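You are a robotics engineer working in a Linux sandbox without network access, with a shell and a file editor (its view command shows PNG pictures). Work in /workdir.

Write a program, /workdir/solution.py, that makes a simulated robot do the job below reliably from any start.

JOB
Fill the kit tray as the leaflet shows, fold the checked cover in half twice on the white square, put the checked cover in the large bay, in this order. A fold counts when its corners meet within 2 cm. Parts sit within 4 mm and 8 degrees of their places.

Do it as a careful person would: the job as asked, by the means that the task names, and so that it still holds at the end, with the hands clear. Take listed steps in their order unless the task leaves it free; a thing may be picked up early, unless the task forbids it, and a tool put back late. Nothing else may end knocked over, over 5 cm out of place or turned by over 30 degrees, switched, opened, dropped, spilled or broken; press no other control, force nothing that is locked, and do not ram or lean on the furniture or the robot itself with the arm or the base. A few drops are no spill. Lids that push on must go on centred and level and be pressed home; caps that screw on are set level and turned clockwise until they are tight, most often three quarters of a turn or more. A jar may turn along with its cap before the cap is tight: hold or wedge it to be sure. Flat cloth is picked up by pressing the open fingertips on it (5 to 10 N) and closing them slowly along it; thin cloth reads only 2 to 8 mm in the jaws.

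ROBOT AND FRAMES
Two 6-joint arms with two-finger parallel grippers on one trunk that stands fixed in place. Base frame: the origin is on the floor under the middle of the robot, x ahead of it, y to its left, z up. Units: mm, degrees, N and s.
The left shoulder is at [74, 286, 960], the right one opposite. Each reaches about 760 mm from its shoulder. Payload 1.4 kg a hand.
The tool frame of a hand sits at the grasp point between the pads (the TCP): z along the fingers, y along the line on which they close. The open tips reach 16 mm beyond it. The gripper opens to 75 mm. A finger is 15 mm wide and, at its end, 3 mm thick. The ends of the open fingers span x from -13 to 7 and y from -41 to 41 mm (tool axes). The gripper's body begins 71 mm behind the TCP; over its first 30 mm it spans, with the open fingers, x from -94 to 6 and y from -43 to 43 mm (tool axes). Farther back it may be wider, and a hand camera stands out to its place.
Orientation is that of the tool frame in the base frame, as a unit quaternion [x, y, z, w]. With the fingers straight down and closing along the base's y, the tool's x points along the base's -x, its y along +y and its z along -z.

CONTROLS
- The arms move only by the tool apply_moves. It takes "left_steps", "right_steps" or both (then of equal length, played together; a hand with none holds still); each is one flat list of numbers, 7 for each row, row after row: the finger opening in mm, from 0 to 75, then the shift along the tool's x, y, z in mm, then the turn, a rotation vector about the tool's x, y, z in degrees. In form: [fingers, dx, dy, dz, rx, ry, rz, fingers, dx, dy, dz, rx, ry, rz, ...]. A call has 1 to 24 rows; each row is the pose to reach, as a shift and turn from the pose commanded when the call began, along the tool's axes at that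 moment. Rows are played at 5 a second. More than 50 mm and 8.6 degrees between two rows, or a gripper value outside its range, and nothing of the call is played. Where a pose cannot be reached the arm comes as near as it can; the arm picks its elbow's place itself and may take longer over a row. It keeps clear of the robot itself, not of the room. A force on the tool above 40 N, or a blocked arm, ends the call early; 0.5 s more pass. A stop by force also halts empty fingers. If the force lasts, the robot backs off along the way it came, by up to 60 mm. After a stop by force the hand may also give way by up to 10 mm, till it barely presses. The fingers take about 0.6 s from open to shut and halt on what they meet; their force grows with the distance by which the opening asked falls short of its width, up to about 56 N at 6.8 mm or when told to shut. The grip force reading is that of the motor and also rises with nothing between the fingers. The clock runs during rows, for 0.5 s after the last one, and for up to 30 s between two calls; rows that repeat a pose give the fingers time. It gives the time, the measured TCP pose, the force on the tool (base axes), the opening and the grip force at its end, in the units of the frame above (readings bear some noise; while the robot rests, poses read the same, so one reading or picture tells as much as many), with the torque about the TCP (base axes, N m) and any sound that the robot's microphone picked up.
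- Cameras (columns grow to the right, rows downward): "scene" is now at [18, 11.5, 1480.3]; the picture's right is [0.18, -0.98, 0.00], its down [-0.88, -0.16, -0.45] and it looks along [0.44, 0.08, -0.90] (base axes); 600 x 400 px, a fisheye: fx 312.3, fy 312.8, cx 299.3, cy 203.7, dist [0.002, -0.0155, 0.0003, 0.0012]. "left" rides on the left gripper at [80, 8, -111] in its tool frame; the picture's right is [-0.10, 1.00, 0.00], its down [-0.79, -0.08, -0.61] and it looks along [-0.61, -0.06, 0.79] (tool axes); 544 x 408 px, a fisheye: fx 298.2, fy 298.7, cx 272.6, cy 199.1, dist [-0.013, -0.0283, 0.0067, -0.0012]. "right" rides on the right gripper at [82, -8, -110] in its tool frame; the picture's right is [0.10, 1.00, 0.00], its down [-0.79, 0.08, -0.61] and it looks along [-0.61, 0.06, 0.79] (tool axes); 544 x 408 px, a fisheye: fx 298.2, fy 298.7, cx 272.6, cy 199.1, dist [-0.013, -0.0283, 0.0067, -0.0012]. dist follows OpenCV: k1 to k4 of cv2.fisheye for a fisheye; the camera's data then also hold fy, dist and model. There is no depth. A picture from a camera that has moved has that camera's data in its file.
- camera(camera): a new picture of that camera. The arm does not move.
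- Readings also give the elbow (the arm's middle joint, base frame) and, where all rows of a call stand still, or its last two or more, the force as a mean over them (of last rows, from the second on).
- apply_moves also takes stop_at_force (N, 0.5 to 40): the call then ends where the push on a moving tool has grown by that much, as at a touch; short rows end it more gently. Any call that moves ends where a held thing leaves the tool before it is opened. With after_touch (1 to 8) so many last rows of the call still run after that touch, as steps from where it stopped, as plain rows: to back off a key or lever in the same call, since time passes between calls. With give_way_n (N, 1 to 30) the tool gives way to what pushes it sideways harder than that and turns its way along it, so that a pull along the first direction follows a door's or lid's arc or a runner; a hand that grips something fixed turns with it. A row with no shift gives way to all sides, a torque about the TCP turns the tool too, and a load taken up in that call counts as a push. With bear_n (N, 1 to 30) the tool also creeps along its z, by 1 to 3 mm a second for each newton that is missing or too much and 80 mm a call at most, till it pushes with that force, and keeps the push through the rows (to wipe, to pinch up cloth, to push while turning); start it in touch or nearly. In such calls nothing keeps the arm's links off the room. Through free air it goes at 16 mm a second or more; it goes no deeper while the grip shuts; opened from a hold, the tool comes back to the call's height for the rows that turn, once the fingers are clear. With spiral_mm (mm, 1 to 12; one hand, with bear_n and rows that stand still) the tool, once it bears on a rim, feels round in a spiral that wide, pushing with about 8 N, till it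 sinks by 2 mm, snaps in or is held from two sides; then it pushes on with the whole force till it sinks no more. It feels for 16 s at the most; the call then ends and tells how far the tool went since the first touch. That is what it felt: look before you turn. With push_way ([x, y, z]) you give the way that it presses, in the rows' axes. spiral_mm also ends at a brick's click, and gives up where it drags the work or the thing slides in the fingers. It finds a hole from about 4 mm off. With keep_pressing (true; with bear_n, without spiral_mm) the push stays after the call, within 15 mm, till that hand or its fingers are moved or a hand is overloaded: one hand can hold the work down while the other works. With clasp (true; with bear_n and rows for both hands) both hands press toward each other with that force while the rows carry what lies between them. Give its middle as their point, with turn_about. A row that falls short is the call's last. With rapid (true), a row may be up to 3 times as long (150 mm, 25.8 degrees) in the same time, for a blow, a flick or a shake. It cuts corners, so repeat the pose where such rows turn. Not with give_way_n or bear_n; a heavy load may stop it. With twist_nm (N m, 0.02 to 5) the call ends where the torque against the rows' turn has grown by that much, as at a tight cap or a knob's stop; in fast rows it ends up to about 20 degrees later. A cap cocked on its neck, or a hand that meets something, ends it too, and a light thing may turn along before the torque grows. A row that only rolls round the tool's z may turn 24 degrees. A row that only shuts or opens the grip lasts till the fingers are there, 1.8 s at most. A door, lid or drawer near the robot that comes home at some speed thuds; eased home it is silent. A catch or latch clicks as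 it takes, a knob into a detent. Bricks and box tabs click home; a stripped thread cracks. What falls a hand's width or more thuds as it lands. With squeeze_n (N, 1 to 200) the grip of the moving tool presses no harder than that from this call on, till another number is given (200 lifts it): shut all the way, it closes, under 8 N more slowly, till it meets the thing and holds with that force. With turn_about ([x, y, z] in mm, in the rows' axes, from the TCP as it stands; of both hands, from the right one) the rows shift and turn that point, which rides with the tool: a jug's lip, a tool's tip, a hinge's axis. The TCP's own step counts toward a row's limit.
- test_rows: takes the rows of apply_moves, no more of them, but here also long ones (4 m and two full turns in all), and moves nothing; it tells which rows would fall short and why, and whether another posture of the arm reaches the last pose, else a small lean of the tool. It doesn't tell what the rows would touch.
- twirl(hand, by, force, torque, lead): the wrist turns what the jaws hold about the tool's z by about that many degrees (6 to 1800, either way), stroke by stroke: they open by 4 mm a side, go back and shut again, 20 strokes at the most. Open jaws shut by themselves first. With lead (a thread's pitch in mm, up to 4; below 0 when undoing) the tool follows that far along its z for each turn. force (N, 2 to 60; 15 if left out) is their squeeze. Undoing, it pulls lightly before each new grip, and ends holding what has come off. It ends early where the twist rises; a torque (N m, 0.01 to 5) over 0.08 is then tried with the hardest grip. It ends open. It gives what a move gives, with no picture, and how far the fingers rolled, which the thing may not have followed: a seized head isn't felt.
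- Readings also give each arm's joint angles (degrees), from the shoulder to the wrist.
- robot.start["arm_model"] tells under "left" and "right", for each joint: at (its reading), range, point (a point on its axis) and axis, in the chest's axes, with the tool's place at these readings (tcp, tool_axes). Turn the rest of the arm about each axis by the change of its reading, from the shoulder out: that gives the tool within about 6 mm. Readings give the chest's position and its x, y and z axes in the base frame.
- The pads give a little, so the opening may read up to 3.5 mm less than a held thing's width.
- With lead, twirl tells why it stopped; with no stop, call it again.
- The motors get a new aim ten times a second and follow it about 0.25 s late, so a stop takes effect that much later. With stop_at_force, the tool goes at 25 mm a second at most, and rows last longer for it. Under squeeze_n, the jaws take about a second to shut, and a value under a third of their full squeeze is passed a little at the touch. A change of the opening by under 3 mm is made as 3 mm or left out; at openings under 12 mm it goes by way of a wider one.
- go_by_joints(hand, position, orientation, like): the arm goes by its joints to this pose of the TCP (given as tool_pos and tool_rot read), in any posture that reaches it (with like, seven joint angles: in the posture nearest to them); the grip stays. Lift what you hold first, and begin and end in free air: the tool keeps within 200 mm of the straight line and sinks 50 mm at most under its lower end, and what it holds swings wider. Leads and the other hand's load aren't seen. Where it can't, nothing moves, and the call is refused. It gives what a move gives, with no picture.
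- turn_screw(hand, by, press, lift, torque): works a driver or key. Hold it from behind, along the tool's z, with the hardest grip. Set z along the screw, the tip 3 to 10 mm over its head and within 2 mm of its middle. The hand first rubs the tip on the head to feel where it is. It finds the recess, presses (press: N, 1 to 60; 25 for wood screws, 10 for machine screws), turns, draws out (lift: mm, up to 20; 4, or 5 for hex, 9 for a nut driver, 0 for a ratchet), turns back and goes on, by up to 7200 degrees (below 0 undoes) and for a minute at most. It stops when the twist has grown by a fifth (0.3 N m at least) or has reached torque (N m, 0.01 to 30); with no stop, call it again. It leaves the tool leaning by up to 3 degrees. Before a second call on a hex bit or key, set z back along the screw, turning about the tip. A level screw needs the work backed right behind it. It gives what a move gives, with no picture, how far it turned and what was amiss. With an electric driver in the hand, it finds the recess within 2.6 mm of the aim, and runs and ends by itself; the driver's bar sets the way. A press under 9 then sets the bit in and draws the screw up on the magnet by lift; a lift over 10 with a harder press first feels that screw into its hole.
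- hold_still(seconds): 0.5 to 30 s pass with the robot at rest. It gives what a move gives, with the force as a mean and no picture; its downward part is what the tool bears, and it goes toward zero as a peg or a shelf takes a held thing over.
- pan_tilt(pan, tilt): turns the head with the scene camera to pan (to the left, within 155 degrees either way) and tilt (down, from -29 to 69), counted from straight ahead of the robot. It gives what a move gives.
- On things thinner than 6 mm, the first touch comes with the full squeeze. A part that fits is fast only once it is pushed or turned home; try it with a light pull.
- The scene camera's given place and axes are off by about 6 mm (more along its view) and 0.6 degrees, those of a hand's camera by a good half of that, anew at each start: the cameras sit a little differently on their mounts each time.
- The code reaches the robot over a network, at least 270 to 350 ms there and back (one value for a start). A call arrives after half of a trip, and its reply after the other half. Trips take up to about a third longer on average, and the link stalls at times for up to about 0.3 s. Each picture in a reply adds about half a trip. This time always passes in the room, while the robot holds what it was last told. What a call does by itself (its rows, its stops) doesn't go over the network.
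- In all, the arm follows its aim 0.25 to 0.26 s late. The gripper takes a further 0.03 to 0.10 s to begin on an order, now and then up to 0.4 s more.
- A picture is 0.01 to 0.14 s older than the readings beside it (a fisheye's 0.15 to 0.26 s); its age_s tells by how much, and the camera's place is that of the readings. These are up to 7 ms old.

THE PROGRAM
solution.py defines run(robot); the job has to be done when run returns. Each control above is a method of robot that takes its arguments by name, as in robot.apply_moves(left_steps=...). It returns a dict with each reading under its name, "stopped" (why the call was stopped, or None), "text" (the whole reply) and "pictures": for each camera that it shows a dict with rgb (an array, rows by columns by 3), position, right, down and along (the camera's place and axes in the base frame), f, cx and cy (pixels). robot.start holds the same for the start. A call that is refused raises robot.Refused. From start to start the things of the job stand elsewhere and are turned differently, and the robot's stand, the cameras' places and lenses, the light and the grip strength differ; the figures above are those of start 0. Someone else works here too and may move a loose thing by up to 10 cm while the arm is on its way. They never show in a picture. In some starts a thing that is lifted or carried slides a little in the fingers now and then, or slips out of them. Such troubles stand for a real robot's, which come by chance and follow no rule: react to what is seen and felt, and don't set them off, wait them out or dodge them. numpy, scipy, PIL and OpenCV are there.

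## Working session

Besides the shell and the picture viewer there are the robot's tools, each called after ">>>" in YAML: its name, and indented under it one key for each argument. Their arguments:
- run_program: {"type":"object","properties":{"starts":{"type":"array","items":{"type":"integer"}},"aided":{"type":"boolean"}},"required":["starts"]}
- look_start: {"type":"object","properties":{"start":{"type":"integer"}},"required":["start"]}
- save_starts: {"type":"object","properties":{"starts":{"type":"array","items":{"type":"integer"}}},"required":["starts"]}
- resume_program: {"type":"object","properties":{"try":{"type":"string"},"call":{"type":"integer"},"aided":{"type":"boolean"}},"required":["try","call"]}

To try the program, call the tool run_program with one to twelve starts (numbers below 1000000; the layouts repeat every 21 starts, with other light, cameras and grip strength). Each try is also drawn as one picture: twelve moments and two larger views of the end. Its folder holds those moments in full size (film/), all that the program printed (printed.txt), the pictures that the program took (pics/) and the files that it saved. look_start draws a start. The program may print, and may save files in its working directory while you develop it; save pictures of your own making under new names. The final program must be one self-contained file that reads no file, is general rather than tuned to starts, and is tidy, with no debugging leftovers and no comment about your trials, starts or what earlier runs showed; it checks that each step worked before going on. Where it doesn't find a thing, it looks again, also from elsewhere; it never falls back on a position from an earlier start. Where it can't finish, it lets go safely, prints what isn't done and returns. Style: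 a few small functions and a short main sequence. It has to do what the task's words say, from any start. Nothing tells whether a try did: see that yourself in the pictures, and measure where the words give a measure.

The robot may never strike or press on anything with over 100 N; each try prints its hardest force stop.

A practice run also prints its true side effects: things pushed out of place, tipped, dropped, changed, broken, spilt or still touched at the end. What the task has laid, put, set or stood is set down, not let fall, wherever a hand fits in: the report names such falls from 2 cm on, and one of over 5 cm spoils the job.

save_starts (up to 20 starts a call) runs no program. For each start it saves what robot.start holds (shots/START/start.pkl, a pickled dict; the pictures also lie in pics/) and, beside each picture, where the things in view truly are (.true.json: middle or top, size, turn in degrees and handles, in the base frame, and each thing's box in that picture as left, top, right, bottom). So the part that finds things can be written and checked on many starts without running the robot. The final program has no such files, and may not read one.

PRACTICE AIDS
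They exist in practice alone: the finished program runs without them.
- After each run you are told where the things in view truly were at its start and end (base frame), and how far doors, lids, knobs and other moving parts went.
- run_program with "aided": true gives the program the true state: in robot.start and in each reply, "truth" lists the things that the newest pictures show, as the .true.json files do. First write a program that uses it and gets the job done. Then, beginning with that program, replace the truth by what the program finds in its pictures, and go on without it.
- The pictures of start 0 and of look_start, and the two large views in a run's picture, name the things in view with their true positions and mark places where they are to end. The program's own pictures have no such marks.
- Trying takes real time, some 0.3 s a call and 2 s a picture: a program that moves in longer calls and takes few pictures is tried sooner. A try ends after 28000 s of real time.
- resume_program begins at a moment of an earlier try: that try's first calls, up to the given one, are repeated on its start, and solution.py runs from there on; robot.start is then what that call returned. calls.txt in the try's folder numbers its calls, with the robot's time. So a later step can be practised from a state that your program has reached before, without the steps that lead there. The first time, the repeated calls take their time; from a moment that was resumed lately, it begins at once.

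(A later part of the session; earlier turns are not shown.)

```bash
cd /workdir && cat src/a_geometry.py src/b_vision.py
```

```text
"""Fill the kit tray, fold the checked cover twice and lay it in the large bay."""
from functools import lru_cache
from itertools import product

import cv2
import numpy as np
from scipy import ndimage
from scipy.optimize import least_squares
from scipy.spatial.distance import cdist
from scipy.spatial.transform import Rotation

TABLE = 740.0
UP = np.array([0.0, 0.0, 1.0])


class Trouble(Exception):
    """A step did not work out."""


# ---------------------------------------------------------------- geometry

def turn(vector):
    return Rotation.from_rotvec(vector, degrees=True).as_matrix()


def turn_of(matrix):
    return Rotation.from_matrix(matrix).as_rotvec(degrees=True)


def about(axis, degrees):
    c, s = np.cos(np.radians(degrees)), np.sin(np.radians(degrees))
    i, j = (axis + 1) % 3, (axis + 2) % 3
    m = np.zeros(np.shape(c) + (3, 3))
    m[..., axis, axis], m[..., i, i], m[..., i, j], m[..., j, i], m[..., j, j] = 1, c, -s, s, c
    return m


def dot(a, b):
    return (a * b).sum(-1)


def norm(v):
    return np.linalg.norm(v, axis=-1)


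def unit(v):
    return v / (norm(v)[..., None] + 1e-12)


def heading(v):
    return np.degrees(np.arctan2(v[..., 1], v[..., 0]))


def wrap(degrees):
    return (degrees + 180) % 360 - 180


def at(xy, height=0.0):
    """The point that lies so high over the table at xy."""
    return np.array([xy[0], xy[1], TABLE + height])


DOWN = np.diag([-1.0, 1.0, -1.0])


def facing(yaw, tilt=0.0):
    """Fingers down, jaws level, the hand's camera looking toward yaw and the tips leaning that way by tilt."""
    return about(2, yaw) @ about(1, -tilt) @ DOWN


# ---------------------------------------------------------------- kinematics

SHOULDER = {'left': np.array([60.0, 300.0, 960.0]), 'right': np.array([60.0, -300.0, 960.0])}
WRIST = np.array([44.0, 0.0, 166.3])
UPPER_ARM, FOREARM = 264.0, np.array([245.0, 0.0, 60.0])
LOWEST = np.array([-115.0, -60.0, 20.0, -85.0, -85.0, -114.0])
HIGHEST = np.array([115.0, 114.0, 165.0, 85.0, 85.0, 114.0])


def links(q):
    """Elbow, wrist and TCP from the shoulder, and the tool's axes, at the joint angles q (or at many such)."""
    yaw, lift, bend, pitch, side, roll = np.moveaxis(q, -1, 0)
    r = about(2, yaw)
    elbow = 20 * r[..., 0] + (r @ about(1, lift))[..., 2] * UPPER_ARM
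    wrist = elbow + r @ about(1, lift + bend - 90) @ FOREARM
    r = r @ about(1, lift + bend + pitch - 180)
    tool = r @ about(0, side) @ about(2, roll) @ DOWN
    return elbow, wrist, wrist - 74 * r[..., 2] + tool @ WRIST, tool


def solve(p, r):
    """The joint angles that put the TCP at p from the shoulder; a straight arm where it is too far."""
    w = p - r @ WRIST
    yaw = heading(w)
    m = about(2, -yaw) @ r @ DOWN
    pitch, side, roll = np.degrees([np.arctan2(m[..., 0, 2], m[..., 2, 2]), -np.arcsin(np.clip(m[..., 1, 2], -1, 1)),
                                    np.arctan2(m[..., 1, 0], m[..., 1, 1])])
    out, up = norm(w[..., :2]) - 20 + 74 * np.sin(np.radians(pitch)), w[..., 2] + 74 * np.cos(np.radians(pitch))
    fore = norm(FOREARM)
    bend = np.arccos(np.clip((out ** 2 + up ** 2 - UPPER_ARM ** 2 - fore ** 2) / (2 * UPPER_ARM * fore), -1, 1))
    lift = np.degrees(np.arctan2(out, up) - np.arctan2(fore * np.sin(bend), UPPER_ARM + fore * np.cos(bend)))
    elbow = np.degrees(bend + np.arctan2(FOREARM[2], FOREARM[0]))
    return np.stack([yaw, lift, elbow, pitch + 180 - lift - elbow, side, roll], -1)


def in_range(q, margin=0.0):
    return ((q > LOWEST + margin) & (q < HIGHEST - margin)).all(-1)


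# ---------------------------------------------------------------- pictures

class View:
    """A fisheye picture and the pose (p, r) of its camera. red and blue are logs of their ratio to green."""

    def __init__(self, picture):
        self.rgb = np.asarray(picture['rgb'], np.float32)
        self.p = np.array(picture['position'], float)
        self.r = Rotation.from_matrix(np.array([picture[k] for k in ('right', 'down', 'along')]).T).as_matrix()
        self.focal = np.array([picture['f'], picture['fy']])
        self.centre = np.array([picture['cx'], picture['cy']])
        self.dist = np.array(picture['dist'])
        self.soft = cv2.GaussianBlur(self.rgb, (0, 0), 0.7)
        red, green, blue = np.moveaxis(np.log(self.soft + 6), 2, 0)
        self.red, self.blue, self.light = red - green, blue - green, self.soft.max(2)

    def stretch(self, angle):
        s, k = angle * angle, self.dist
        return 1 + s * (k[0] + s * (k[1] + s * (k[2] + s * k[3])))

    def pixels(self, points):
        """Where points in the camera's own axes show."""
        off = np.hypot(points[..., 0], points[..., 1]) + 1e-9
        angle = np.minimum(np.arctan2(off, points[..., 2]), 1.4)
        return points[..., :2] * (angle * self.stretch(angle) / off)[..., None] * self.focal + self.centre

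    def own(self, points):
        return (np.asarray(points, float) - self.p) @ self.r

    def project(self, points):
        return self.pixels(self.own(points))

    def rays(self, pixels):
        m = (np.asarray(pixels, float) - self.centre) / self.focal
        angle = off = norm(m) + 1e-9
        for _ in range(6):
            angle = off / self.stretch(angle)
        return np.concatenate([m * (np.sin(angle) / off)[..., None], np.cos(angle)[..., None]], -1) @ self.r.T

    def on_level(self, pixels, height):
        rays = self.rays(pixels)
        return self.p + rays * ((TABLE + height - self.p[2]) / rays[..., 2])[..., None]


def sample(image, pixels):
    """The image at the pixels; zero outside it."""
    flat = pixels.astype(np.float32).reshape(-1, pixels.shape[-2], 2)
    return cv2.remap(image, flat, None, cv2.INTER_LINEAR).reshape(pixels.shape[:-1] + image.shape[2:])


def blur(image, sigma):
    return cv2.GaussianBlur(image.astype(np.float32), (0, 0), sigma)


def disc(radius):
    return cv2.getStructuringElement(cv2.MORPH_ELLIPSE, (2 * radius + 1, 2 * radius + 1))


def grow(mask, radius):
    return cv2.dilate(mask.astype(np.uint8), disc(radius)) > 0


def shrink(mask, radius):
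    return cv2.erode(mask.astype(np.uint8), disc(radius)) > 0


def dark(view):
    """The robot's own dark grey, and the black corners of the picture."""
    rgb = blur(view.rgb, 1.2)
    top = rgb.max(2)
    return grow(shrink(((top - rgb.min(2) < 0.25 * top) & (top < 135)) | (top < 35), 1), 1)


def wood(view):
    return (view.red + view.blue < 0.08) & (view.red - view.blue > 0.33) & (view.red > 0) & (view.light > 50)


def table_red(view):
    return (view.red + view.blue > 0.1) & (view.red > 0.22) & (view.blue < 0.05)


def white(view):
    return (view.soft.min(2) > 0.7 * view.light) & (view.light > 115)


def teal(view):
    return (view.red < -0.28) & (abs(view.blue) < 0.3) & (view.light > 40)


# An outline is an array of samples: a point, a point farther along the edge and a point on its darker side.

def straight(a, b, outward, spacing=6.0):
    a, b = np.array(a, float), np.array(b, float)
    n = max(2, int(norm(b - a) / spacing))
    points = a + (b - a) * ((np.arange(n) + 0.5) / n)[:, None]
    return np.stack([points, points + 0.2 * unit(b - a), points + 0.2 * np.array(outward)], 1)


def circle(centre, radius, outward=1, n=36):
    a = np.arange(n) * 2 * np.pi / n
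    spokes = np.stack([np.cos(a), np.sin(a), 0 * a], 1)
    points = np.array(centre) + radius * spokes
    return np.stack([points, points + 0.2 * np.cross(UP, spokes), points + 0.2 * outward * spokes], 1)


def edge_points(view, shade, outline, span, usable):
    """For each sample, the sharpest fall of shade within span pixels across it: place, normal, whether found."""
    seen = view.pixels(outline)
    start, along = seen[:, 0], unit(seen[:, 1] - seen[:, 0])
    across = along[:, ::-1] * [-1, 1]
    across *= np.sign((across * (seen[:, 2] - start)).sum(1))[:, None]
    steps = np.arange(-span - 1, span + 1.01, 0.5)
    spots = start[:, None] + across[:, None] * steps[:, None]
    profile = sum(sample(shade, spots + k * along[:, None]) for k in (-1, 0, 1)) / 3
    fall = profile[:, :-2] - profile[:, 2:]
    best, rows = fall[:, 1:-1].argmax(1) + 1, np.arange(len(fall))
    before, peak, after = fall[rows, best - 1], fall[rows, best], fall[rows, best + 1]
    offset = steps[best + 1] + 0.25 * (before - after) / np.minimum(before - 2 * peak + after, -1e-6)
    visible = sample(usable, start[None])[0] > 0.99
    return start + across * offset[:, None], across, visible & (peak >= np.maximum(before, after)) & (peak > 0.02), visible


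def fit_outline(view, shade, model, spread, spans, usable):
    """Fit the numbers of model, zero to within spread, to the edges. Gives them and each sample's fit and sight."""
    x = np.zeros(len(spread))
    usable = usable.astype(np.float32)
    for span in spans:
        targets, across, found, visible = edge_points(view, shade, model(x), span, usable)

        def misses(y):
            return ((view.pixels(model(y)[:, 0]) - targets) * across).sum(1)
        slopes = np.stack([(misses(x + 0.01 * e) - misses(x)) / 0.01 for e in np.eye(len(x))], 1)
        for _ in range(4):
            miss = misses(x)
            weights = found / (1 + (miss / (0.25 * span)) ** 2) / span ** 2
            prior = 1 / np.array(spread, float) ** 2
            x = x - np.linalg.solve(slopes.T @ (slopes * weights[:, None]) + np.diag(prior),
                                    slopes.T @ (weights * miss) + prior * x)
    return x, found & (abs(misses(x)) < 0.8), visible


def brightness(view):
    light = view.soft[..., 1] ** 1.5
    return light / (1.5 * blur(light, 12) + 10)


# ---------------------------------------------------------------- the tray

TRAY_HALF = np.array([100.0, 163.0])
WALL_TOP, CUP_TOP, PEG_TOP, FLOOR = 26.0, 19.0, 36.0, 5.0
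WALLS = [((-98, -161), (-98, 161)), ((98, -161), (98, 161)), ((-98, -161), (98, -161)), ((-98, 161), (98, 161)),
         ((-98, 31), (98, 31))]
CUPS = [((0, 66), 13.8), ((-64, 66), 27.1), ((-64, 128), 24.95)]
PEGS = [(64, 128), (64, 66), (0, 128)]


def tray_outline(half=2.0):
    """Both edges of the light tops of the walls and cups, about the tray's middle on the table."""
    parts = []
    for a, b in WALLS:
        a, b = np.array([*a, WALL_TOP]), np.array([*b, WALL_TOP])
        along = unit(b - a)
        for side in (np.cross(UP, along), -np.cross(UP, along)):
            parts.append(straight(a + 4 * along + half * side, b - 4 * along + half * side, side))
    for centre, radius in CUPS:
        parts += [circle([*centre, CUP_TOP], radius + s * half, s) for s in (1, -1)]
    return np.concatenate(parts)


TRAY_EDGES, TRAY_RIDGES = tray_outline(), tray_outline(0.0)[::3, 0]


def fit_tray(view, p, r, spans, usable):
    """Refine the tray's pose (p, r) in the camera's axes. Also gives the share and count of the edges that fit."""
    def model(x):
        return TRAY_EDGES @ (r @ turn(x[3:])).T + p + x[:3]
    x, good, visible = fit_outline(view, brightness(view), model, [30] * 3 + [8] * 3, spans, usable)
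    return p + x[:3], r @ turn(x[3:]), good.sum() / max(visible.sum(), 1), good.sum()


def ridges(view, width):
    light = np.log(view.soft[..., 1] + 10)
    return np.minimum(cv2.morphologyEx(light, cv2.MORPH_TOPHAT, disc(width)), 0.2) * wood(view)


def search_tray(view, p, r, usable):
    """The tray's pose in a hand camera's axes, where the camera may point some degrees off."""
    ridge = blur(ridges(view, 5) * usable, 2.5)
    grid = np.arange(-9, 9.1, 0.75)
    guesses = []
    for roll in np.arange(-7.5, 7.6, 1.5):
        spins = turn([(a, b, roll) for a in grid for b in grid])
        scores = sample(ridge, view.pixels((TRAY_RIDGES @ r.T + p) @ spins.transpose(0, 2, 1))).sum(1)
        guesses += [(scores[i], spins[i]) for i in np.argsort(-scores)[:1]]
    guesses.sort(key=lambda guess: -guess[0])
    fits = [fit_tray(view, spin @ p, spin @ r, (6, 5, 4, 3, 2, 2), usable) for _, spin in guesses[:3]]
    return max(fits, key=lambda fit: fit[3])


# ---------------------------------------------------------------- the table as the head sees it

SQUARE_HALF = 182.0
LEAFLET = np.array([[-96.0, -210, 0], [-96, 210, 0], [58, 210, 265], [58, -210, 265]])


def placed(points, place):
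    """Points of a thing that stands on the table at place = (x, y, yaw)."""
    return points @ about(2, place[2]).T + at(place)


def rectangle(half_x, half_y, height=0.0):
    return np.array([[-half_x, -half_y, height], [-half_x, half_y, height], [half_x, half_y, height],
                     [half_x, -half_y, height]])


def border(corners, spacing=6.0):
    """The outline of a flat, light polygon."""
    middle = corners.mean(0)
    return np.concatenate([straight(a, b, unit((a + b) / 2 - middle), spacing)
                           for a, b in zip(corners, np.roll(corners, -1, 0))])


def scan(view, terms, low, high, steps):
    """The place (x, y, yaw) from low to high at which the terms (image, points) add up highest, and that sum."""
    low, high, steps = (np.array(a, float) for a in (low, high, steps))
    for _ in range(2):
        xs, ys, yaws = (np.arange(a, b + 1e-6, step) for a, b, step in zip(low, high, steps))
        spots = np.stack(np.meshgrid(xs, ys, [TABLE], indexing='ij'), -1).reshape(-1, 1, 3)
        scores = np.array([sum(sample(image, view.project(spots + points @ about(2, yaw).T)).mean(1)
                               for image, points in terms) for yaw in yaws])
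        i, j = np.unravel_index(scores.argmax(), scores.shape)
        best = np.array([*spots[j, 0, :2], yaws[i]])
        reach = steps * (high > low)
        low, high, steps = best - reach, best + reach, steps / 4
    return best, scores.max()


def scan_shape(view, inside, outside, corners, low, high, steps):
    """Find a polygon that has one thing just inside its border and another just outside."""
    rim = border(corners, 45)
    out = 70 * (rim[:, 2] - rim[:, 0])
    return scan(view, [(blur(inside, 1.5), rim[:, 0] - out), (blur(outside, 1.5), rim[:, 0] + out)], low, high, steps)


def scan_tray(view):
    return scan_shape(view, wood(view), ~wood(view), rectangle(*TRAY_HALF, 20), (180, -480, -24), (640, 160, 24),
                      (12, 12, 6))


def scan_table(view):
    """The places of the tray, the white square and the leaflet's stand."""
    tray, sure = scan_tray(view)
    square, surer = scan_shape(view, white(view) + 0.6 * grow(teal(view), 2), table_red(view),
                               rectangle(SQUARE_HALF, SQUARE_HALF), (250, -100, -6), (620, 500, 6), (12, 12, 6))
    if min(sure, surer) < 1.2:
        raise Trouble('the tray or the white square is not in sight')
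    leaflet, _ = scan_shape(view, white(view), ~white(view), LEAFLET, (square[0] + 200, -250, -6),
                            (square[0] + 500, 500, 6), (12, 12, 6))
    return tray, square, leaflet


def level_head(view, tray, square):
    """Correct the head camera's pose by the tray's and the square's edges. Gives the correction and both places."""
    edges = border(rectangle(SQUARE_HALF, SQUARE_HALF))

    def model(x):
        points = np.concatenate([placed(TRAY_EDGES[::2], tray + x[6:9]), placed(edges, square + x[9:])])
        return (points - view.p - x[:3]) @ turn(x[3:6]) @ view.r
    usable = ~grow(teal(view), 4) & ~grow(dark(view), 2)
    x, _, _ = fit_outline(view, brightness(view), model, [6, 6, 9, .6, .6, .6] + [10, 10, 2] * 2,
                          (3, 2, 2, 1.5, 1.5), usable)
    return x[:6], tray + x[6:9], square + x[9:]


# ---------------------------------------------------------------- the gripper in its own camera

def finger_outline(width):
    tip, knee, root = np.array([[6.7, 2.8, 14.4], [7.0, 7.4, -12.8], [7.0, 20.3, -44.0]])
    inner, heel, back = np.array([[6.7, 0.0, 14.4], [-7.0, 0.1, 14.7], [-45.0, 0.8, -37.0]])
    edges = [(tip, knee, (0, -1, 0), 2.5), (knee, root, (0, -1, 0), 2.2), (inner, heel, (0, 1, 0), 2.5),
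             (heel, back, (0, 1, 0), 3.5), (inner, tip, (-1, 0, -1), 0.7)]
    one = np.concatenate([straight(0.9 * a + 0.1 * b, 0.1 * a + 0.9 * b, side, step) for a, b, side, step in edges])
    one = one + [0, width / 2, 0]
    return np.concatenate([one, one * [1, -1, 1]])


def fit_mount(view, p, r, width):
    """Where the camera, given as (p, r) in the tool's axes, really sits, by the fingers' outline in its picture."""
    edges = finger_outline(width)
    shade = view.light / 150
    grid = np.arange(-12, 12.1, 1.5)
    shifts = np.stack(np.meshgrid(grid, grid, grid), -1).reshape(-1, 1, 3)
    soft, inward = blur(shade, 1.2), 6 * (edges[:, 2] - edges[:, 0])
    contrast = sum(s * sample(soft, view.pixels((edges[:, 0] - s * inward - p - shifts) @ r)) for s in (1, -1))
    p = p + shifts[np.minimum(contrast, 0.4).mean(1).argmax(), 0]
    x, good, _ = fit_outline(view, shade, lambda x: (edges - p - x[:3]) @ turn(x[3:]) @ r, [3] * 3 + [0.2] * 3,
                             (3, 2, 2, 2), np.ones(shade.shape))
    return p + x[:3], good.mean()
```

```bash
cd /workdir && cat src/c_cover.py src/d_bench.py src/e_arm.py
```

```text
# ---------------------------------------------------------------- finding the cover

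def from_above(view, image, middle, half, step, height=2.0):
    """The image as it would show straight from above on a level round middle, and the places of its pixels."""
    offsets = np.arange(-half, half + 0.1, step)
    grid = at(middle, height) + np.stack(np.meshgrid(offsets, offsets, [0], indexing='ij'), -1)[:, :, 0]
    return sample(image.astype(np.float32), view.project(grid)), grid


class Cover:
    """The cover as it lies near middle: its outline, four corners (anticlockwise), sides and how well it fills them."""

    def __init__(self, view, middle):
        shade, grid = from_above(view, -view.red * (abs(view.blue) < 0.35), middle, 400, 1.5)
        mask = shrink(grow(shade > 0.19, 16), 16)
        contours = cv2.findContours(mask.astype(np.uint8), cv2.RETR_EXTERNAL, cv2.CHAIN_APPROX_NONE)[0]
        if not contours or max(map(cv2.contourArea, contours)) < 3000:
            raise Trouble('the cover is not in sight')
        columns, rows = max(contours, key=cv2.contourArea)[:, 0].T
        self.outline = grid[rows, columns] - 2 * UP
        flat = self.outline[:, :2].astype(np.float32)
        box = np.array([at(xy) for xy in cv2.boxPoints(cv2.minAreaRect(flat))])
        self.middle = box.mean(0)
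        box = np.array(sorted(box, key=lambda corner: heading(corner - self.middle)))
        self.sides = np.sort(norm(box[:2] - box[1:3]))
        self.filled = cv2.contourArea(flat) / self.sides.prod()
        self.corners = np.array([self.corner(box[k], box[k - 1], box[k - 3]) for k in range(4)])

    def corner(self, near, before, after):
        """Where the edges meet that run from near the one point toward the other two."""
        axes = unit(np.array([before, after]) - near)
        own = (self.outline - near) @ axes.T
        lines = []
        for along, across in (own.T, own.T[::-1]):
            edge = (along > across + 10) & (along < 75) & (across < 35)
            lines.append(np.polyfit(along[edge], across[edge], 1) if edge.sum() > 8 else (0, 0))
        (a, b), (c, d) = lines
        return near + np.linalg.solve([[-a, 1], [1, -c]], [b, d]) @ axes

    def tip(self, way):
        """The corner that sticks out farthest along way, and the way in from it."""
        near = self.outline[(self.outline @ way).argmax()]
        inward = unit(self.outline[abs(norm(self.outline - near) - 45) < 10].mean(0) - near)
        corner = self.corner(near, *(near + about(2, side) @ inward for side in (45, -45)))
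        return corner, inward

    def crossing(self, point, way):
        """Where a line from a point within the cover leaves it."""
        offsets = self.outline - point
        edge = (abs(offsets @ np.cross(UP, way)) < 12) & (offsets @ way > 0)
        return point + way * np.median(offsets[edge] @ way)


# ---------------------------------------------------------------- keeping clear

@lru_cache
def hand_balls(opening):
    """Balls (x, y, z, radius) that cover the fingers, the gripper's body and its camera, in the tool's axes."""
    levels, back, thick = np.array([[-62, -44, -37, -13, 15.5], [-94, -94, -46, -28, -8], [20.3, 20.3, 17, 7.4, 2.8]])
    balls = [(x, side * (opening / 2 + t), z, 0) for z in (15.5, 11, 6, 0, -6, -13, -21, -29, -37, -44, -62)
             for x in np.linspace(np.interp(z, levels, back), 7, 4) for t in (0, np.interp(z, levels, thick))
             for side in (1, -1)]
    balls += [(x, y, z, 10) for x in (-84, -60, -30, -4) for y in (-33, 0, 33) for z in (-68, -95)]
    balls += [(x, 0, -130, 14) for x in (15, 38, 61)]
    return np.array(balls + [(-44, 0, -125, 42), (-44, 0, -166, 40), (92, 0, -123, 23)], float)


def gap_between(a, b):
    return (cdist(a[:, :3], b[:, :3]) - a[:, 3:] - b[:, 3]).min()


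class Bench:
    """What stands on the table: places (x, y, yaw) of the fixtures, and the parts by name."""

    def __init__(self, robot):
        self.robot, self.head_error = robot, np.zeros(6)
        self.tray = self.square = self.leaflet = None
        self.parts, self.arms = {}, []

    def look(self, park=True):
        """The head's view of the table, with the arms out of its way."""
        for arm in self.arms * park:
            arm.park()
        view = View(self.robot.camera(camera='scene')['pictures']['scene'])
        view.p, view.r = view.p + self.head_error[:3], turn(self.head_error[3:]) @ view.r
        return view

    def posts(self, but):
        """Upright obstacles as rows (x, y of one end, x, y of the other, radius, height)."""
        shapes = [(a, b, 2, WALL_TOP) for a, b in WALLS] + [(c, c, radius + 2, CUP_TOP) for c, radius in CUPS]
        shapes += [(c, c, 5, PEG_TOP) for c in PEGS]
        posts = [(*placed(np.array([*a, 0]), self.tray)[:2], *placed(np.array([*b, 0]), self.tray)[:2], *size)
                 for a, b, *size in shapes]
        return np.array(posts + [part.post() for name, part in self.parts.items() if name != but], float)

    def clearance(self, balls, but=None):
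        """The least room that the balls leave to the table and all on it but one part."""
        points, radii = balls[:, :3] - TABLE * UP, balls[:, 3]
        room = points[:, 2]
        if self.tray is not None:
            posts = self.posts(but)
            offset, span = points[:, None, :2] - posts[:, :2], posts[:, 2:4] - posts[:, :2]
            share = np.clip((offset * span).sum(2) / ((span * span).sum(1) + 1e-9), 0, 1)
            beside, above = norm(offset - share[..., None] * span) - posts[:, 4], points[:, 2:] - posts[:, 5]
            gaps = np.where((beside > 0) & (above > 0), np.hypot(beside, above), np.maximum(beside, above))
            own = (balls[:, :3] - at(self.leaflet)) @ about(2, self.leaflet[2])
            front = (own - LEAFLET[0]) @ unit(np.cross(LEAFLET[3] - LEAFLET[0], [0, 1, 0]))
            stand = np.max([front, abs(own[:, 1]) - LEAFLET[1, 1], own[:, 2] - LEAFLET[2, 2]], 0)
            room = np.min([room, gaps.min(1), stand - 8], 0)
        return (room - radii).min()


# ---------------------------------------------------------------- the arms

SLACK = np.array([0.145, 0.055, 0.015, 0.03, 0.06, 0.05])
STIFFNESS = np.array([1.25, 1.25, 1.25, 0.18, 0.18, 0.18])  # N m per degree
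# Joint offsets, shoulder shift, shoulder lean, sag and the camera's turn on its mount: as is usual, and how unsure.
USUAL_ERRORS = np.array([0] * 9 + [-0.1, -0.9] + [0.6] * 4 + [0] * 3, float)
ERROR_SPREAD = np.array([1, 1, 1, 3.5, 3.5, 3.5] + [15, 12, 5] + [0.35, 0.5] + [0.2] * 4 + [0.3] * 3)


def sag(q, errors):
    """How far each link truly stands from its motor's angle."""
    elbow, wrist, p, r = links(q)
    out = unit(wrist * [1, 1, 0])
    hand = p + r @ [-44, 0, -90]
    pitched = about(2, q[..., 0]) @ about(1, q[..., 1:4].sum(-1) - 180)
    arm = hand - wrist + 74 * pitched[..., 2]
    load = np.zeros(q.shape)
    load[..., 1] = dot(0.25 * elbow + 0.4 * wrist + 0.35 * hand, out) / 400
    load[..., 2] = dot(0.55 * wrist + 0.45 * hand - elbow, out) / 300
    load[..., 3] = dot(hand - wrist, out) / 100
    load[..., 4] = (arm[..., 0] * pitched[..., 1, 0] - arm[..., 1] * pitched[..., 0, 0]) / 100
    return errors[:6] + load * [0, *errors[11:15], 0]


def strain(q, force):
    """How far beyond q the soft joints have to be aimed for the fingertips to push with this force."""
    _, _, p, r = links(q + np.degrees(0.001) * np.eye(7, 6))
    tips = p + 15 * r[..., 2]
    return (tips[:6] - tips[6]) @ force / STIFFNESS


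class Arm:
    """One arm. q holds its joint angles as read; poses are true ones, by the calibration in errors and mount."""

    def __init__(self, robot, side, bench):
        self.robot, self.side, self.bench, self.base = robot, side, bench, SHOULDER[side]
        bench.arms.append(self)
        self.load = np.zeros((0, 4))
        self.errors = USUAL_ERRORS.copy()
        self.lag = np.zeros((2, 6))
        self.opening, self.q = 75.0, None
        self.read(robot.start)
        self.sent = p, r = links(self.q)[2:]
        view = View(robot.start['pictures'][side])
        self.mount = (view.p - self.base - p) @ r, r.T @ view.r

    def read(self, reply):
        self.reply = reply
        motors = solve(np.array(reply[self.side + '_tool_pos']) - self.base,
                       Rotation.from_quat(reply[self.side + '_tool_rot']).as_matrix())
        self.q = motors if self.q is None else np.clip(self.q, motors - SLACK, motors + SLACK)
        self.width = reply[self.side + '_width']
        self.force = np.array(reply[self.side + '_wrist_force'])

    def pose(self, q=None):
        q = self.q if q is None else q
        p, r = links(q + sag(q, self.errors))[2:]
        lean = about(0, self.errors[9]) @ about(1, self.errors[10])
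        return p @ lean.T + self.base + self.errors[6:9], lean @ r

    def angles(self, p, r):
        lean = about(0, self.errors[9]) @ about(1, self.errors[10])
        true = solve((p - self.base - self.errors[6:9]) @ lean, lean.T @ r)
        return true - sag(true - sag(true, self.errors), self.errors)

    def camera_pose(self, q=None):
        p, r = self.pose(q)
        return p + r @ self.mount[0], r @ turn(self.errors[15:]) @ self.mount[1]

    def look(self):
        view = View(self.robot.camera(camera=self.side)['pictures'][self.side])
        view.p, view.r = self.camera_pose()
        return view

    def line(self, p, r, step=40.0, count=None):
        p0, r0 = self.pose()
        spin = turn_of(r0.T @ r)
        n = count or int(max(1, np.ceil(norm(p - p0) / step), np.ceil(norm(spin) / 6)))
        return [(p0 + (p - p0) * k / n, r0 @ turn(spin * k / n)) for k in range(1, n + 1)]

    def friction(self, q, way):
        """How far ahead of q each joint has to be aimed to move that way."""
        reach = norm(links(q)[2][:2])
        half = np.array([0.4, 0.42 + 0.00225 * reach, 0.87, 0.82, 0.82, 0.79])
        learnt = np.where(way > 0, self.lag[0], np.where(way < 0, self.lag[1], self.lag.mean(0)))
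        return way * (half + SLACK) - [0, 0.15, 0.25, 0, 0, 0] + learnt

    def aims(self, path):
        """The joint angles to command so that the joints, which stick, follow the path."""
        held, ways = self.q, []
        for q in path:
            ways.append(np.sign(q - held) * (abs(q - held) > 0.12))
            held = np.where(ways[-1] != 0, q, held)
        for order in (1, -1):
            last = np.zeros(6)
            for way in ways[::order]:
                last = way[:] = np.where(way != 0, way, last)
        self.way = ways[-1]
        return [q + self.friction(q, way) for q, way in zip(path, ways)]

    def follow(self, path, opening=None, rest=1, learn=True, **options):
        aims = self.aims(path)
        play({self: aims + aims[-1:] * rest}, {self: opening}, **options)
        if learn:
            miss = np.clip(path[-1] - self.q, -0.8, 0.8)
            self.lag[0] += 0.4 * miss * (self.way > 0)
            self.lag[1] += 0.4 * miss * (self.way < 0)

    def move(self, p, r, step=40.0, **options):
        self.follow([self.angles(*pose) for pose in self.line(p, r, step)], **options)

    def balls(self, q, opening=75.0, true=True):
        """Balls that cover hand and forearm: where they truly are, or where the robot's controller takes them to be."""
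        elbow, wrist, p, r = links(q)
        p, r = self.pose(q) if true else (p + self.base, r)
        hand = hand_balls(opening)
        forearm = [(*(self.base + wrist + (elbow - wrist) * k), 45) for k in (0, 0.25, 0.5, 0.75)]
        return np.concatenate([np.column_stack([hand[:, :3] @ r.T + p, hand[:, 3]]), forearm])

    def room(self, q, opening=None, but=None):
        """How far the arm, with its load, stays from the things on the table at the joint angles q."""
        p, r = self.pose(q)
        load = np.column_stack([self.load[:, :3] @ r.T + p, self.load[:, 3]])
        balls = self.balls(q, self.opening if opening is None else opening)
        return self.bench.clearance(np.concatenate([balls, load]), but)

    def apart(self, q):
        """How far the arm stays from the other one at the joint angles q."""
        return min(gap_between(self.balls(q), arm.balls(arm.q)) for arm in self.bench.arms if arm is not self)

    def reaches(self, q, margin=3.0):
        """Whether the joints can take these angles, clear of the robot's own body."""
        if not in_range(q, margin):
            return False
        x, y, z, radii = self.balls(q, true=False).T
        ledge, shoulder = np.max([x - 172, z - 862, abs(y) - 465], 0), np.hypot(x - 60, abs(y) - 300) - 60
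        return bool((np.minimum(ledge, shoulder) > radii).all())

    def raised(self, q):
        """The same hand, higher up and not far out."""
        p, r = self.pose(q)
        out = (p - self.base) * [1, 1, 0]
        p = self.base + unit(out) * np.clip(norm(out), 300, 400) + UP * (max(p[2], TABLE + 190) - self.base[2])
        return np.clip(self.angles(p, r), LOWEST + 5, HIGHEST - 5)

    def travel(self, q, rest=1, **options):
        """Go to the joint angles q by the shortest of some ways that keeps clear of the things on the table."""
        up, over = self.raised(self.q), self.raised(q)

        def room(x):
            return min(self.room(x), self.apart(x))
        wanted = min(30, room(self.q) - 2, room(q) - 2)
        ways = []
        for stops in ([q], [over, q], [up, q], [up, over, q]):
            path = [self.q]
            for stop in stops:
                path += list(np.linspace(path[-1], stop, int(abs(stop - path[-1]).max() / 4) + 2)[1:])
            ways.append((min(room(x) - 20 * (not self.reaches(x, -3)) for x in path[1:]), path[1:]))
            if ways[-1][0] >= wanted:
                break
        self.follow(max(ways, key=lambda way: way[0])[1], rest=rest, **options)

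    def park(self):
        side = np.sign(self.base[1])
        q = self.angles(np.array([240, 610 * side, 990]), facing(50 * side, 12))
        if abs(q - self.q).max() > 4:
            self.travel(q)

    def settle(self, p, r, within=0.8, tries=4, **options):
        """Move to the pose, and again while the joints stick too far from it."""
        for _ in range(tries):
            self.move(p, r, rest=2, **options)
            if norm(self.pose()[0] - p) < within or self.reply['stopped']:
                break

    def reset_aim(self):
        """Command the pose that the arm is in, so that it is known again what the next rows count from."""
        self.sent = p, r = links(self.q)[2:]
        try:
            self.read(self.robot.go_by_joints(hand=self.side, position=(p + self.base).tolist(),
                                              orientation=Rotation.from_matrix(r).as_quat().tolist(),
                                              like=list(self.reply[self.side + '_joint angles'])))
        except self.robot.Refused:
            pass


def play(aims, openings, **options):
    """Send the arms' aims, of equal count, as rows; steps that are too long for a row are divided."""
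    arms = list(aims)
    rows = {arm: [] for arm in arms}
    last = {arm: arm.sent for arm in arms}
    for k in range(len(aims[arms[0]])):
        goal = {arm: links(aims[arm][k])[2:] for arm in arms}
        spin = {arm: turn_of(last[arm][1].T @ goal[arm][1]) for arm in arms}
        n = int(max(max(norm(goal[arm][0] - last[arm][0]) / 49, norm(spin[arm]) / 8.4) for arm in arms)) + 1
        for arm in arms:
            opening = openings.get(arm)
            if opening is not None:
                arm.opening = float(opening[min(k, len(opening) - 1)] if np.ndim(opening) else opening)
            p, r = last[arm]
            rows[arm] += [(p + (goal[arm][0] - p) * i / n, r @ turn(spin[arm] * i / n), arm.opening)
                          for i in range(1, n + 1)]
        last = goal
    for first in range(0, len(rows[arms[0]]), 24):
        steps = {}
        for arm in arms:
            p0, r0 = arm.sent
            chunk = rows[arm][first:first + 24]
            steps[arm.side + '_steps'] = [float(x) for p, r, opening in chunk
                                          for x in (opening, *(p - p0) @ r0, *turn_of(r0.T @ r))]
            arm.sent = chunk[-1][:2]
        reply = arms[0].robot.apply_moves(**steps, **options)
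        for arm in arms:
            arm.read(reply)
            if reply['stopped']:
                arm.sent = links(arm.q)[2:]
            elif arm.side + ' hand out of reach' in reply['text']:
                arm.reset_aim()
        if reply['stopped']:
            break
    return reply
```

```bash
cd /workdir && cat src/f_calibrate.py src/h_cloth.py
```

```text
# ---------------------------------------------------------------- calibration

def lookouts(arm, tray, count=9):
    """Joint angles, as unlike as can be, from which the hand's camera sees the tray from a safe height."""
    dice = np.random.default_rng(0)
    options = []
    for _ in range(1500):
        r = facing(dice.uniform(-120, 120), dice.uniform(-10, 35)) @ about(0, dice.uniform(-12, 12))
        camera = placed(np.array([0, 50, 20]), tray) - r @ [-0.45, 0, 0.89] * dice.uniform(200, 380)
        p = camera - r @ arm.mount[0]
        farthest = tray[0] + (200 if p[1] < tray[1] - 80 else 110)
        if 875 < p[2] < 1050 and 270 < p[0] < farthest and camera[0] > 220 and camera[2] > 905:
            options.append(arm.angles(p, r))
    options = np.array([q for q in options if in_range(q, 12)])
    scaled = options * [2.5, 1, 1, 0.7, 0.7, 0.4]
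    chosen = [norm(scaled - scaled.mean(0)).argmin()]
    while len(chosen) < count:
        chosen.append(norm(scaled[:, None] - scaled[chosen]).min(1).argmax())
    route = [chosen.pop(0)]
    while chosen:
        route.append(chosen.pop(norm(options[chosen] - options[route[-1]]).argmin()))
    return options[route]


def fit_errors(arm, sights, tray):
    """Set the arm's errors so that its camera sees the tray where it did. Gives the misses, in mm."""
    def misses(errors):
        arm.errors = errors
        rows = []
        for q, (p, r) in sights:
            camera, axes = arm.camera_pose(q)
            rows.append([*camera + axes @ p - at(tray), *5 * turn_of(axes @ r @ about(2, -tray[2]))])
        return np.array(rows)
    fit = least_squares(lambda e: np.concatenate([misses(e).ravel() / 0.7, (e - USUAL_ERRORS) / ERROR_SPREAD]),
                        arm.errors, loss='soft_l1', x_scale=ERROR_SPREAD, ftol=1e-4)
    return norm(misses(fit.x))


def unhidden(view):
    usable = ~grow(dark(view), 3)
    usable[:3] = usable[-3:] = usable[:, :3] = usable[:, -3:] = False
    return usable


def calibrate(arm, tray):
    """Learn the arm's errors and its camera's mount from several looks at the tray. True if they agree."""
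    sights, shots = [], []
    for q in lookouts(arm, tray):
        arm.travel(q, rest=3)
        view = arm.look()
        shots.append(view.rgb)
        p, r, share, count = search_tray(view, view.own(at(tray)), view.r.T @ about(2, tray[2]), unhidden(view))
        if share > 0.6 and count > 200:
            sights.append((arm.q, (p, r)))
            fit_errors(arm, sights, tray)
    view.light = blur(np.percentile(shots, 75, axis=0).max(2), 0.7)
    mount, share = fit_mount(view, *arm.mount, 75.0)
    if len(sights) < 6 or share < 0.6:
        return False
    arm.mount = mount, arm.mount[1]
    return np.sort(fit_errors(arm, sights, tray))[-2] < 3.5


# ---------------------------------------------------------------- moves on cloth

def tip_pose(spot, r):
    """The tool's pose, turned by r, at which the lowest part of the shut fingertips is at spot."""
    return spot - np.clip(-40 * r[..., 2:, 0], -7, 7) * r[..., 0] - 15.5 * r[..., 2], r


def pad_pose(spot, r, opening=0.0):
    """The tool's pose, rolled on its side by r, at which the end of the lower pad is at spot."""
    return spot - 15.5 * r[:, 2] + np.sign(r[2, 1]) * r[:, 1] * opening / 2, r


def rolled(way, roll, tilt):
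    """The hand with its camera toward the robot, tilted outward, and rolled so that its fingers lean toward way."""
    return turn(np.cross(way, UP) * roll) @ facing(heading(way) - 90 * np.sign(way[1]), tilt)


def leaning(arm, p, r):
    """The joint angles for the pose, leant outward about the fingertips no more than the arm's reach needs."""
    way = heading(p - arm.base)
    rs = about(2, way) @ about(1, -np.arange(0, 56, 2)) @ about(2, -way) @ r
    qs = arm.angles(p + 15.5 * (r - rs)[..., 2], rs)
    return qs[in_range(qs, 4).argmax()]


def between(keys, step):
    """Rows at most step apart on the straight lines through the keys."""
    keys = np.array(keys, float)
    return [row for a, b in zip(keys, keys[1:]) for row in np.linspace(a, b, int(norm(b - a) / step) + 2)[1:]]


def trace(arm, poses, opening=None, rest=1):
    arm.follow([leaning(arm, *pose) for pose in poses], opening, rest, learn=False)


def carry(poses, step, rest=2):
    """Take the hands, in step with each other, in straight lines to their poses."""
    count = max(len(arm.line(*pose, step)) for arm, pose in poses.items())
    aims = {arm: arm.aims([arm.angles(*x) for x in arm.line(*pose, count=count)]) for arm, pose in poses.items()}
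    play({arm: rows + rows[-1:] * rest for arm, rows in aims.items()}, {})


def hover(poses, opening):
    for arm, (p, r) in list(poses.items())[::-1]:
        arm.travel(leaning(arm, p + 55 * UP, r), opening=opening)


def press(poses, force):
    """Come down from the hover and press the fingertips on the cloth. Gives the aims that keep them pressed."""
    carry({arm: (p + 14 * UP, r) for arm, (p, r) in poses.items()}, 15)
    aims = {}
    for arm, (p, r) in poses.items():
        arm.settle(p + 7 * UP, r, 1.5, 2)
        path = [arm.angles(p + height * UP, r) for height in (3, 1, 0)]
        rows = arm.aims(path)
        aims[arm] = rows + [rows[-1] + share * strain(path[-1], -force * UP) for share in (0.5, 1, 1)]
    play(aims, {})
    return {arm: rows[-1] for arm, rows in aims.items()}


def close_slowly(aims, width=0.0):
    """Close the fingers to width while the arms keep their aims; cloth that gives makes the robot stop on the way."""
    for _ in range(4):
        start = max(min(arm.width, arm.opening) for arm in aims)
        widths = np.maximum(width, np.arange(start - 4, min(start, width) - 12, -4))
        if not play({arm: [aim] * len(widths) for arm, aim in aims.items()}, dict.fromkeys(aims, widths))['stopped']:
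            break


def holding(arms):
    return all(0.8 < arm.width < 12 for arm in arms)


def let_go(arms):
    """Open the upright fingers by and by and draw them up out of the cloth."""
    poses = {arm: arm.pose() for arm in arms}
    play({arm: arm.aims([leaning(arm, p + height * UP, r) for height in (0, 0, 1, 5, 20, 45, 85, 85)])
          for arm, (p, r) in poses.items()}, {arm: [arm.width + gap for gap in (4, 10, 18, 22)] for arm in arms})


def gather(arm, p, r, toward, opening, amount):
    """Press the open fingertips on all layers, and draw the one toward the other so that a low tent rises between."""
    hover({arm: (p, r)}, opening)
    press({arm: (p, r)}, P.tent_force)
    q = arm.angles(p, r)
    moving = arm.angles(p + 20 * toward, r) - q
    extra = arm.friction(q, np.where(abs(moving) > 0.5, np.sign(moving), arm.way)) + strain(q, -P.tent_force * UP)
    for _ in range(3):
        shut = np.minimum(amount, np.arange(opening - min(arm.width, opening) + 4, amount + 12, 4))
        if not play({arm: [arm.angles(p + toward * s / 2, r) + extra for s in shut]}, {arm: opening - shut})['stopped']:
            break
    stands, axes = arm.pose()
    return toward * (toward @ (stands + 15.5 * axes[:, 2] - p - 15.5 * r[:, 2]))


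def slide_under(arm, mouth, way, r, opening, depth):
    """Slide the lower finger along the table into the tent's mouth."""
    def pose(ahead, height):
        return pad_pose(mouth + ahead * way + height * UP, r, opening)
    arm.travel(leaning(arm, *pose(-32, 60)), opening=opening)
    arm.move(*pose(-26, 14), 15)
    arm.settle(*pose(-22, 6), 1.5, 3)
    NOTE('mouth', arm)
    trace(arm, [pose(ahead, P.scrape) for ahead in np.arange(-18, depth + 4, 4)], rest=2)
    NOTE('in', arm, aim=pose(depth, P.scrape))


def shut_on(arm, spot, r):
    """Shut the rolled hand so that the upper finger comes down on the lower one, which rises to spot."""
    widths = np.linspace(arm.opening, 0, 9)[1:]
    aims = arm.aims([arm.angles(*pad_pose(spot - 10 * UP * width / arm.opening, r, width)) for width in widths])
    play({arm: aims}, {arm: widths})
    close_slowly({arm: aims[-1]})
    return holding([arm])


def slide_out(arm, way, reach):
    """Open the rolled hand and draw its lower finger out from under the cloth, toward way by reach at most."""
    p, r = arm.pose()
    steps = [(0, 0, 6), (0, -2, 12), (0, -3, 18), (.1, -3, 22), (.3, -2, 22), (.55, 1, 22), (.8, 9, 22), (1, 35, 22),
             (1, 80, 22)]
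    trace(arm, [pad_pose(p + 15.5 * r[:, 2] + share * reach * way + height * UP, r, width - 2)
                for share, height, width in steps], [width for *_, width in steps])


# ---------------------------------------------------------------- the first fold

def holds(arm, spots, ridges, skews=range(-36, 49, 12)):
    """Ways to pinch up a ridge at the first spot and take it through the others: cost, poses and joint angles.

    The hand leans outward no more than the arm's reach needs, at the first spot with its jaws level."""
    skew, flip = np.array(list(product(skews, (0, 180)))).T[..., None, None]
    spots, leans = np.array(spots)[:, None], np.arange(0, 53, 4)
    yaw = np.array(ridges)[:, None] + flip + skew
    way = np.where(np.arange(len(spots))[:, None] > 0, heading(spots - arm.base), yaw)
    p, r = tip_pose(spots, about(2, way) @ about(1, -leans) @ about(2, -way) @ facing(yaw))
    qs = arm.angles(p + 4 * UP, r)
    usable = in_range(qs, 4)
    found = []
    for k in np.flatnonzero(usable.any(2).all(1)):
        least = k, np.arange(len(spots)), usable[k].argmax(1)
        slant = leans[least[2]]
        if abs(np.diff(qs[least], axis=0)).max() < 120 and all(arm.reaches(q) and arm.room(q, 40.0) > 1 for q in qs[least]):
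            found.append(((skew[k].item() / 15) ** 2 + (slant[0] / 25) ** 2 + (slant.max() / 40) ** 2,
                          list(zip(p[least], r[least])), [arm.balls(q) for q in qs[least]]))
    return found


def plan_first_fold(bench, corners, grips):
    """The cost and the poses by which both hands take the cover up across its middle and trail it down double."""
    ridge, span, plans = heading(grips[0] - grips[1]), norm(grips[0] - grips[1]), [(np.inf, None)]
    for x, aside in product((365, 385, 345, 325, 305), (20, -10)):
        if x < bench.square[0] - 105 or x + 175 > bench.leaflet[0] + LEAFLET[0, 0]:
            continue
        options = []
        for arm, grip, side in zip(bench.arms, grips, (1, -1)):
            end = at([x - 68, bench.square[1] + aside + side * span / 2])
            run = [end + [ahead, 0, height] for ahead, height in ((232, 166), (180, 135), (128, 105), (0, 6))]
            options.append(holds(arm, [grip, grip + 168 * UP, *run], [ridge] * 2 + [90] * 4))
        plans += [(a[0] + b[0] + abs(x - 365) / 60 + (aside < 0) * 0.3, dict(zip(bench.arms, (a[1], b[1]))))
                  for a, b in product(*options) if all(gap_between(*pair) > 22 for pair in zip(a[2], b[2]))]
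    return min(plans, key=lambda plan: plan[0])


def side_grips(corners, cover=None):
    """Where to pinch the flat cover: just inside the middles of its left and right edge."""
    a, b, c, d = max((np.roll(corners, k, 0) for k in range(4)), key=lambda k: (k[1] - k[0])[0])
    ahead = unit(b - a + c - d)
    left, middle = np.cross(UP, ahead), corners.mean(0) + ahead
    return [(cover.crossing(middle, side * left) if cover else middle + 151 * side * left) - 14 * side * left for side in (1, -1)]


def drag_nearer(bench, cover):
    """Draw the flat cover toward the right arm, under the left hand's fingertips."""
    arm = bench.arms[0]
    shift = at(bench.square) + [-30, -25, 0] - cover.middle
    corner = max(cover.corners, key=lambda corner: corner @ unit(shift))
    p, r = tip_pose(corner + 45 * unit(cover.middle - corner), facing(heading(shift) + 90))
    hover({arm: (p, r)}, 30.0)
    press({arm: (p, r)}, 6.0)
    path = [arm.angles(spot, r) for spot in between([p, p + shift], 6)]
    play({arm: [aim + strain(q, -6 * UP + 3 * unit(shift)) for aim, q in zip(arm.aims(path), path)]}, {})
    trace(arm, [(arm.pose()[0] + height * UP, r) for height in (3, 15, 45, 80)])


def fold_first(bench, plan):
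    grip, lifted, start, *run = [dict(zip(plan, poses)) for poses in zip(*plan.values())]
    hover(grip, 40.0)
    close_slowly(press(grip, 7.0))
    held = holding(plan)
    if held:
        carry({arm: (p + 30 * UP, r) for arm, (p, r) in grip.items()}, 10)
        held = holding(plan)
    if held:
        carry(lifted, 13, rest=3)
        carry(start, 25, rest=5)
        for poses in run:
            carry(poses, 12, rest=2 * (poses is run[-1]))
    else:
        carry({arm: (p + 5 * UP, r) for arm, (p, r) in grip.items()}, 10)
    let_go(plan)
    return held


# ---------------------------------------------------------------- the second fold and the way to the bay

def far_side(cover):
    """The folded cover's far left and far right corner, where its edges lie open, and the way out to that side."""
    near, far = (sorted(pair, key=lambda corner: -corner[1])
                 for pair in cover.corners[cover.corners[:, 0].argsort()].reshape(2, 2, 3))
    return far[0], far[1], np.cross(UP, unit(far[1] - far[0] + near[1] - near[0]))


def least_tilt(arm, keys, way):
    """The outward tilt at which the rolled hand best reaches all keys (spot, roll)."""
    def misfit(tilt):
        qs = [arm.angles(*pad_pose(spot, rolled(way, roll, tilt), 30.0)) for spot, roll in keys]
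        return sum(not arm.reaches(q, margin) for q in qs for margin in (-4, 0, 3, 6))
    return min(range(0, 41, 4), key=misfit)


def sweep(arm, keys, way, tilt, step=9.0, rest=1):
    """Take the shut fingertips through the keys (spot, roll)."""
    rows = between([(*spot, roll * 2) for spot, roll in keys], step)
    trace(arm, [pad_pose(row[:3], rolled(way, row[3] / 2, tilt)) for row in rows], rest=rest)


def fold_second(bench, cover):
    """Take the strip's left end by a tent, draw it clear of the tray and turn it over onto the right end."""
    arm, inset, depth = bench.arms[0], P.inset, 18.0
    left, right, out = far_side(cover)
    way = np.cross(out, UP)
    mouth = cover.crossing((left + right) / 2 - inset * out, -way)
    pull = max(0.0, bench.square[1] - 45 - right[1])
    start, goal = mouth + (depth - pull) * way + 15 * UP, right - inset * out - (depth + pull) * way
    tilt = least_tilt(arm, [(mouth - 20 * way + 5 * UP, 60), (start, 50), (goal + 14 * UP, -50)], way)
    p, r = tip_pose(mouth + depth * way + 2 * UP, facing(heading(way)))
    aside = gather(arm, p, r, -out, P.open2, P.amount2)
    arm.move(p + aside + 9 * UP, r, rest=2)
    trace(arm, [(p + aside + height * UP, r) for height in (12, 20, 35, 55, 80)])
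    mouth, start = mouth + aside + P.shift2 * out, start + aside + P.shift2 * out
    NOTE('tent2', arm, tilt=tilt, mouth=mouth)
    slide_under(arm, mouth, way, rolled(way, 60, tilt), 40.0, depth)
    if not shut_on(arm, mouth + depth * way + 15 * UP, rolled(way, 60, tilt)):
        slide_out(arm, -way, 45)
        return False
    NOTE('shut2', arm)
    sweep(arm, [(mouth + depth * way + 15 * UP, 60), (start + 15 * UP, 50)], way, tilt, rest=2)
    goal = far_side(Cover(bench.look(park=False), bench.square))[1] - (inset - P.outward) * out - (depth - P.beyond) * way
    NOTE('pulled', arm, goal=goal, start=start)
    arc = [(0, 0, 50), (0.06, 15, 37), (0.2, P.top - 15, 6), (0.45, P.top - 15, -50), (0.8, P.top - 18, -50), (1, 0, -50)]
    sweep(arm, [(start + share * (goal + 14 * UP - start) + height * UP, roll) for share, height, roll in arc], way, tilt)
    NOTE('over', arm)
    held = holding([arm])
    slide_out(arm, way, 45)
    return held


def stow(bench, cover):
    """The left hand raises a tent at the stack's open end, the right one takes it there and trails it into the bay."""
    helper, arm = bench.arms
    inset, depth = P.inset3, P.depth3
    left, right, out = far_side(cover)
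    way = np.cross(UP, out)
    mouth = cover.crossing((left + right) / 2 - inset * out, -way)
    p, r = tip_pose(mouth + P.in3 * way + 4 * UP, facing(heading(-way), P.tilt3))
    aside = gather(helper, p, r, -out, P.open3, P.amount3)
    NOTE('g3', helper)

    def leave():
        helper.move(p + aside + 9 * UP, r, rest=2)
        trace(helper, [(p + aside + height * UP, r) for height in (12, 20, 35, 55, 80)])
        NOTE('tent3', helper)
        helper.park()
    if not P.held:
        leave()
    mouth = mouth + aside + P.shift3 * out
    tilt = least_tilt(arm, [(mouth - 25 * way + 5 * UP, 60), (mouth + depth * way + 200 * UP, 20)], way)
    slide_under(arm, mouth, way, rolled(way, 60, tilt), 44.0, P.first3 if P.held else depth)
    if P.held:
        leave()
        trace(arm, [pad_pose(mouth + ahead * way + 3 * UP, rolled(way, 60, tilt), 44.0) for ahead in np.arange(P.first3, depth + 4, 4)])
    grip = mouth + depth * way
    if not shut_on(arm, grip + 15 * UP, rolled(way, 60, tilt)):
        slide_out(arm, -way, 45)
        return False
    NOTE('shut3', arm, tilt=tilt)
    sweep(arm, [(grip + ahead * way + height * UP, roll) for ahead, height, roll in
                ((0, 15, 60), (14, 45, 35), (42, 80, 15), (70, 120, 10), (70, 160, 10), (50, 205, 10))], way, tilt, 12, rest=2)
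    NOTE('hang3', arm)
    way, length = about(2, bench.tray[2])[:, 1], 150 - depth
    bay = placed(np.array([75 - inset, -65, FLOOR]), bench.tray)
    keys = [(bay + ahead * way + height * UP, roll) for ahead, height, roll in P.lay(length)]
    tilt = least_tilt(arm, keys[-2:], way)
    arm.follow([leaning(arm, *pose) for pose in arm.line(*pad_pose(keys[0][0], rolled(way, keys[0][1], tilt)), 25)], rest=4)
    sweep(arm, keys[:4], way, tilt)
    NOTE('mid3', arm)
    sweep(arm, keys[3:], way, tilt)
    NOTE('laid3', arm, tilt=tilt)
    held = holding([arm])
    p, r = arm.pose()
    steps = [(0, 0, 6), (0, 0, 12), (0, 1, 18), (6, 6, 20), (14, 16, 20), (22, 30, 20), (30, 50, 20), (35, 90, 20)]
    trace(arm, [(p - back * way + height * UP, r) for back, height, _ in steps], [width for *_, width in steps])
    return held
```

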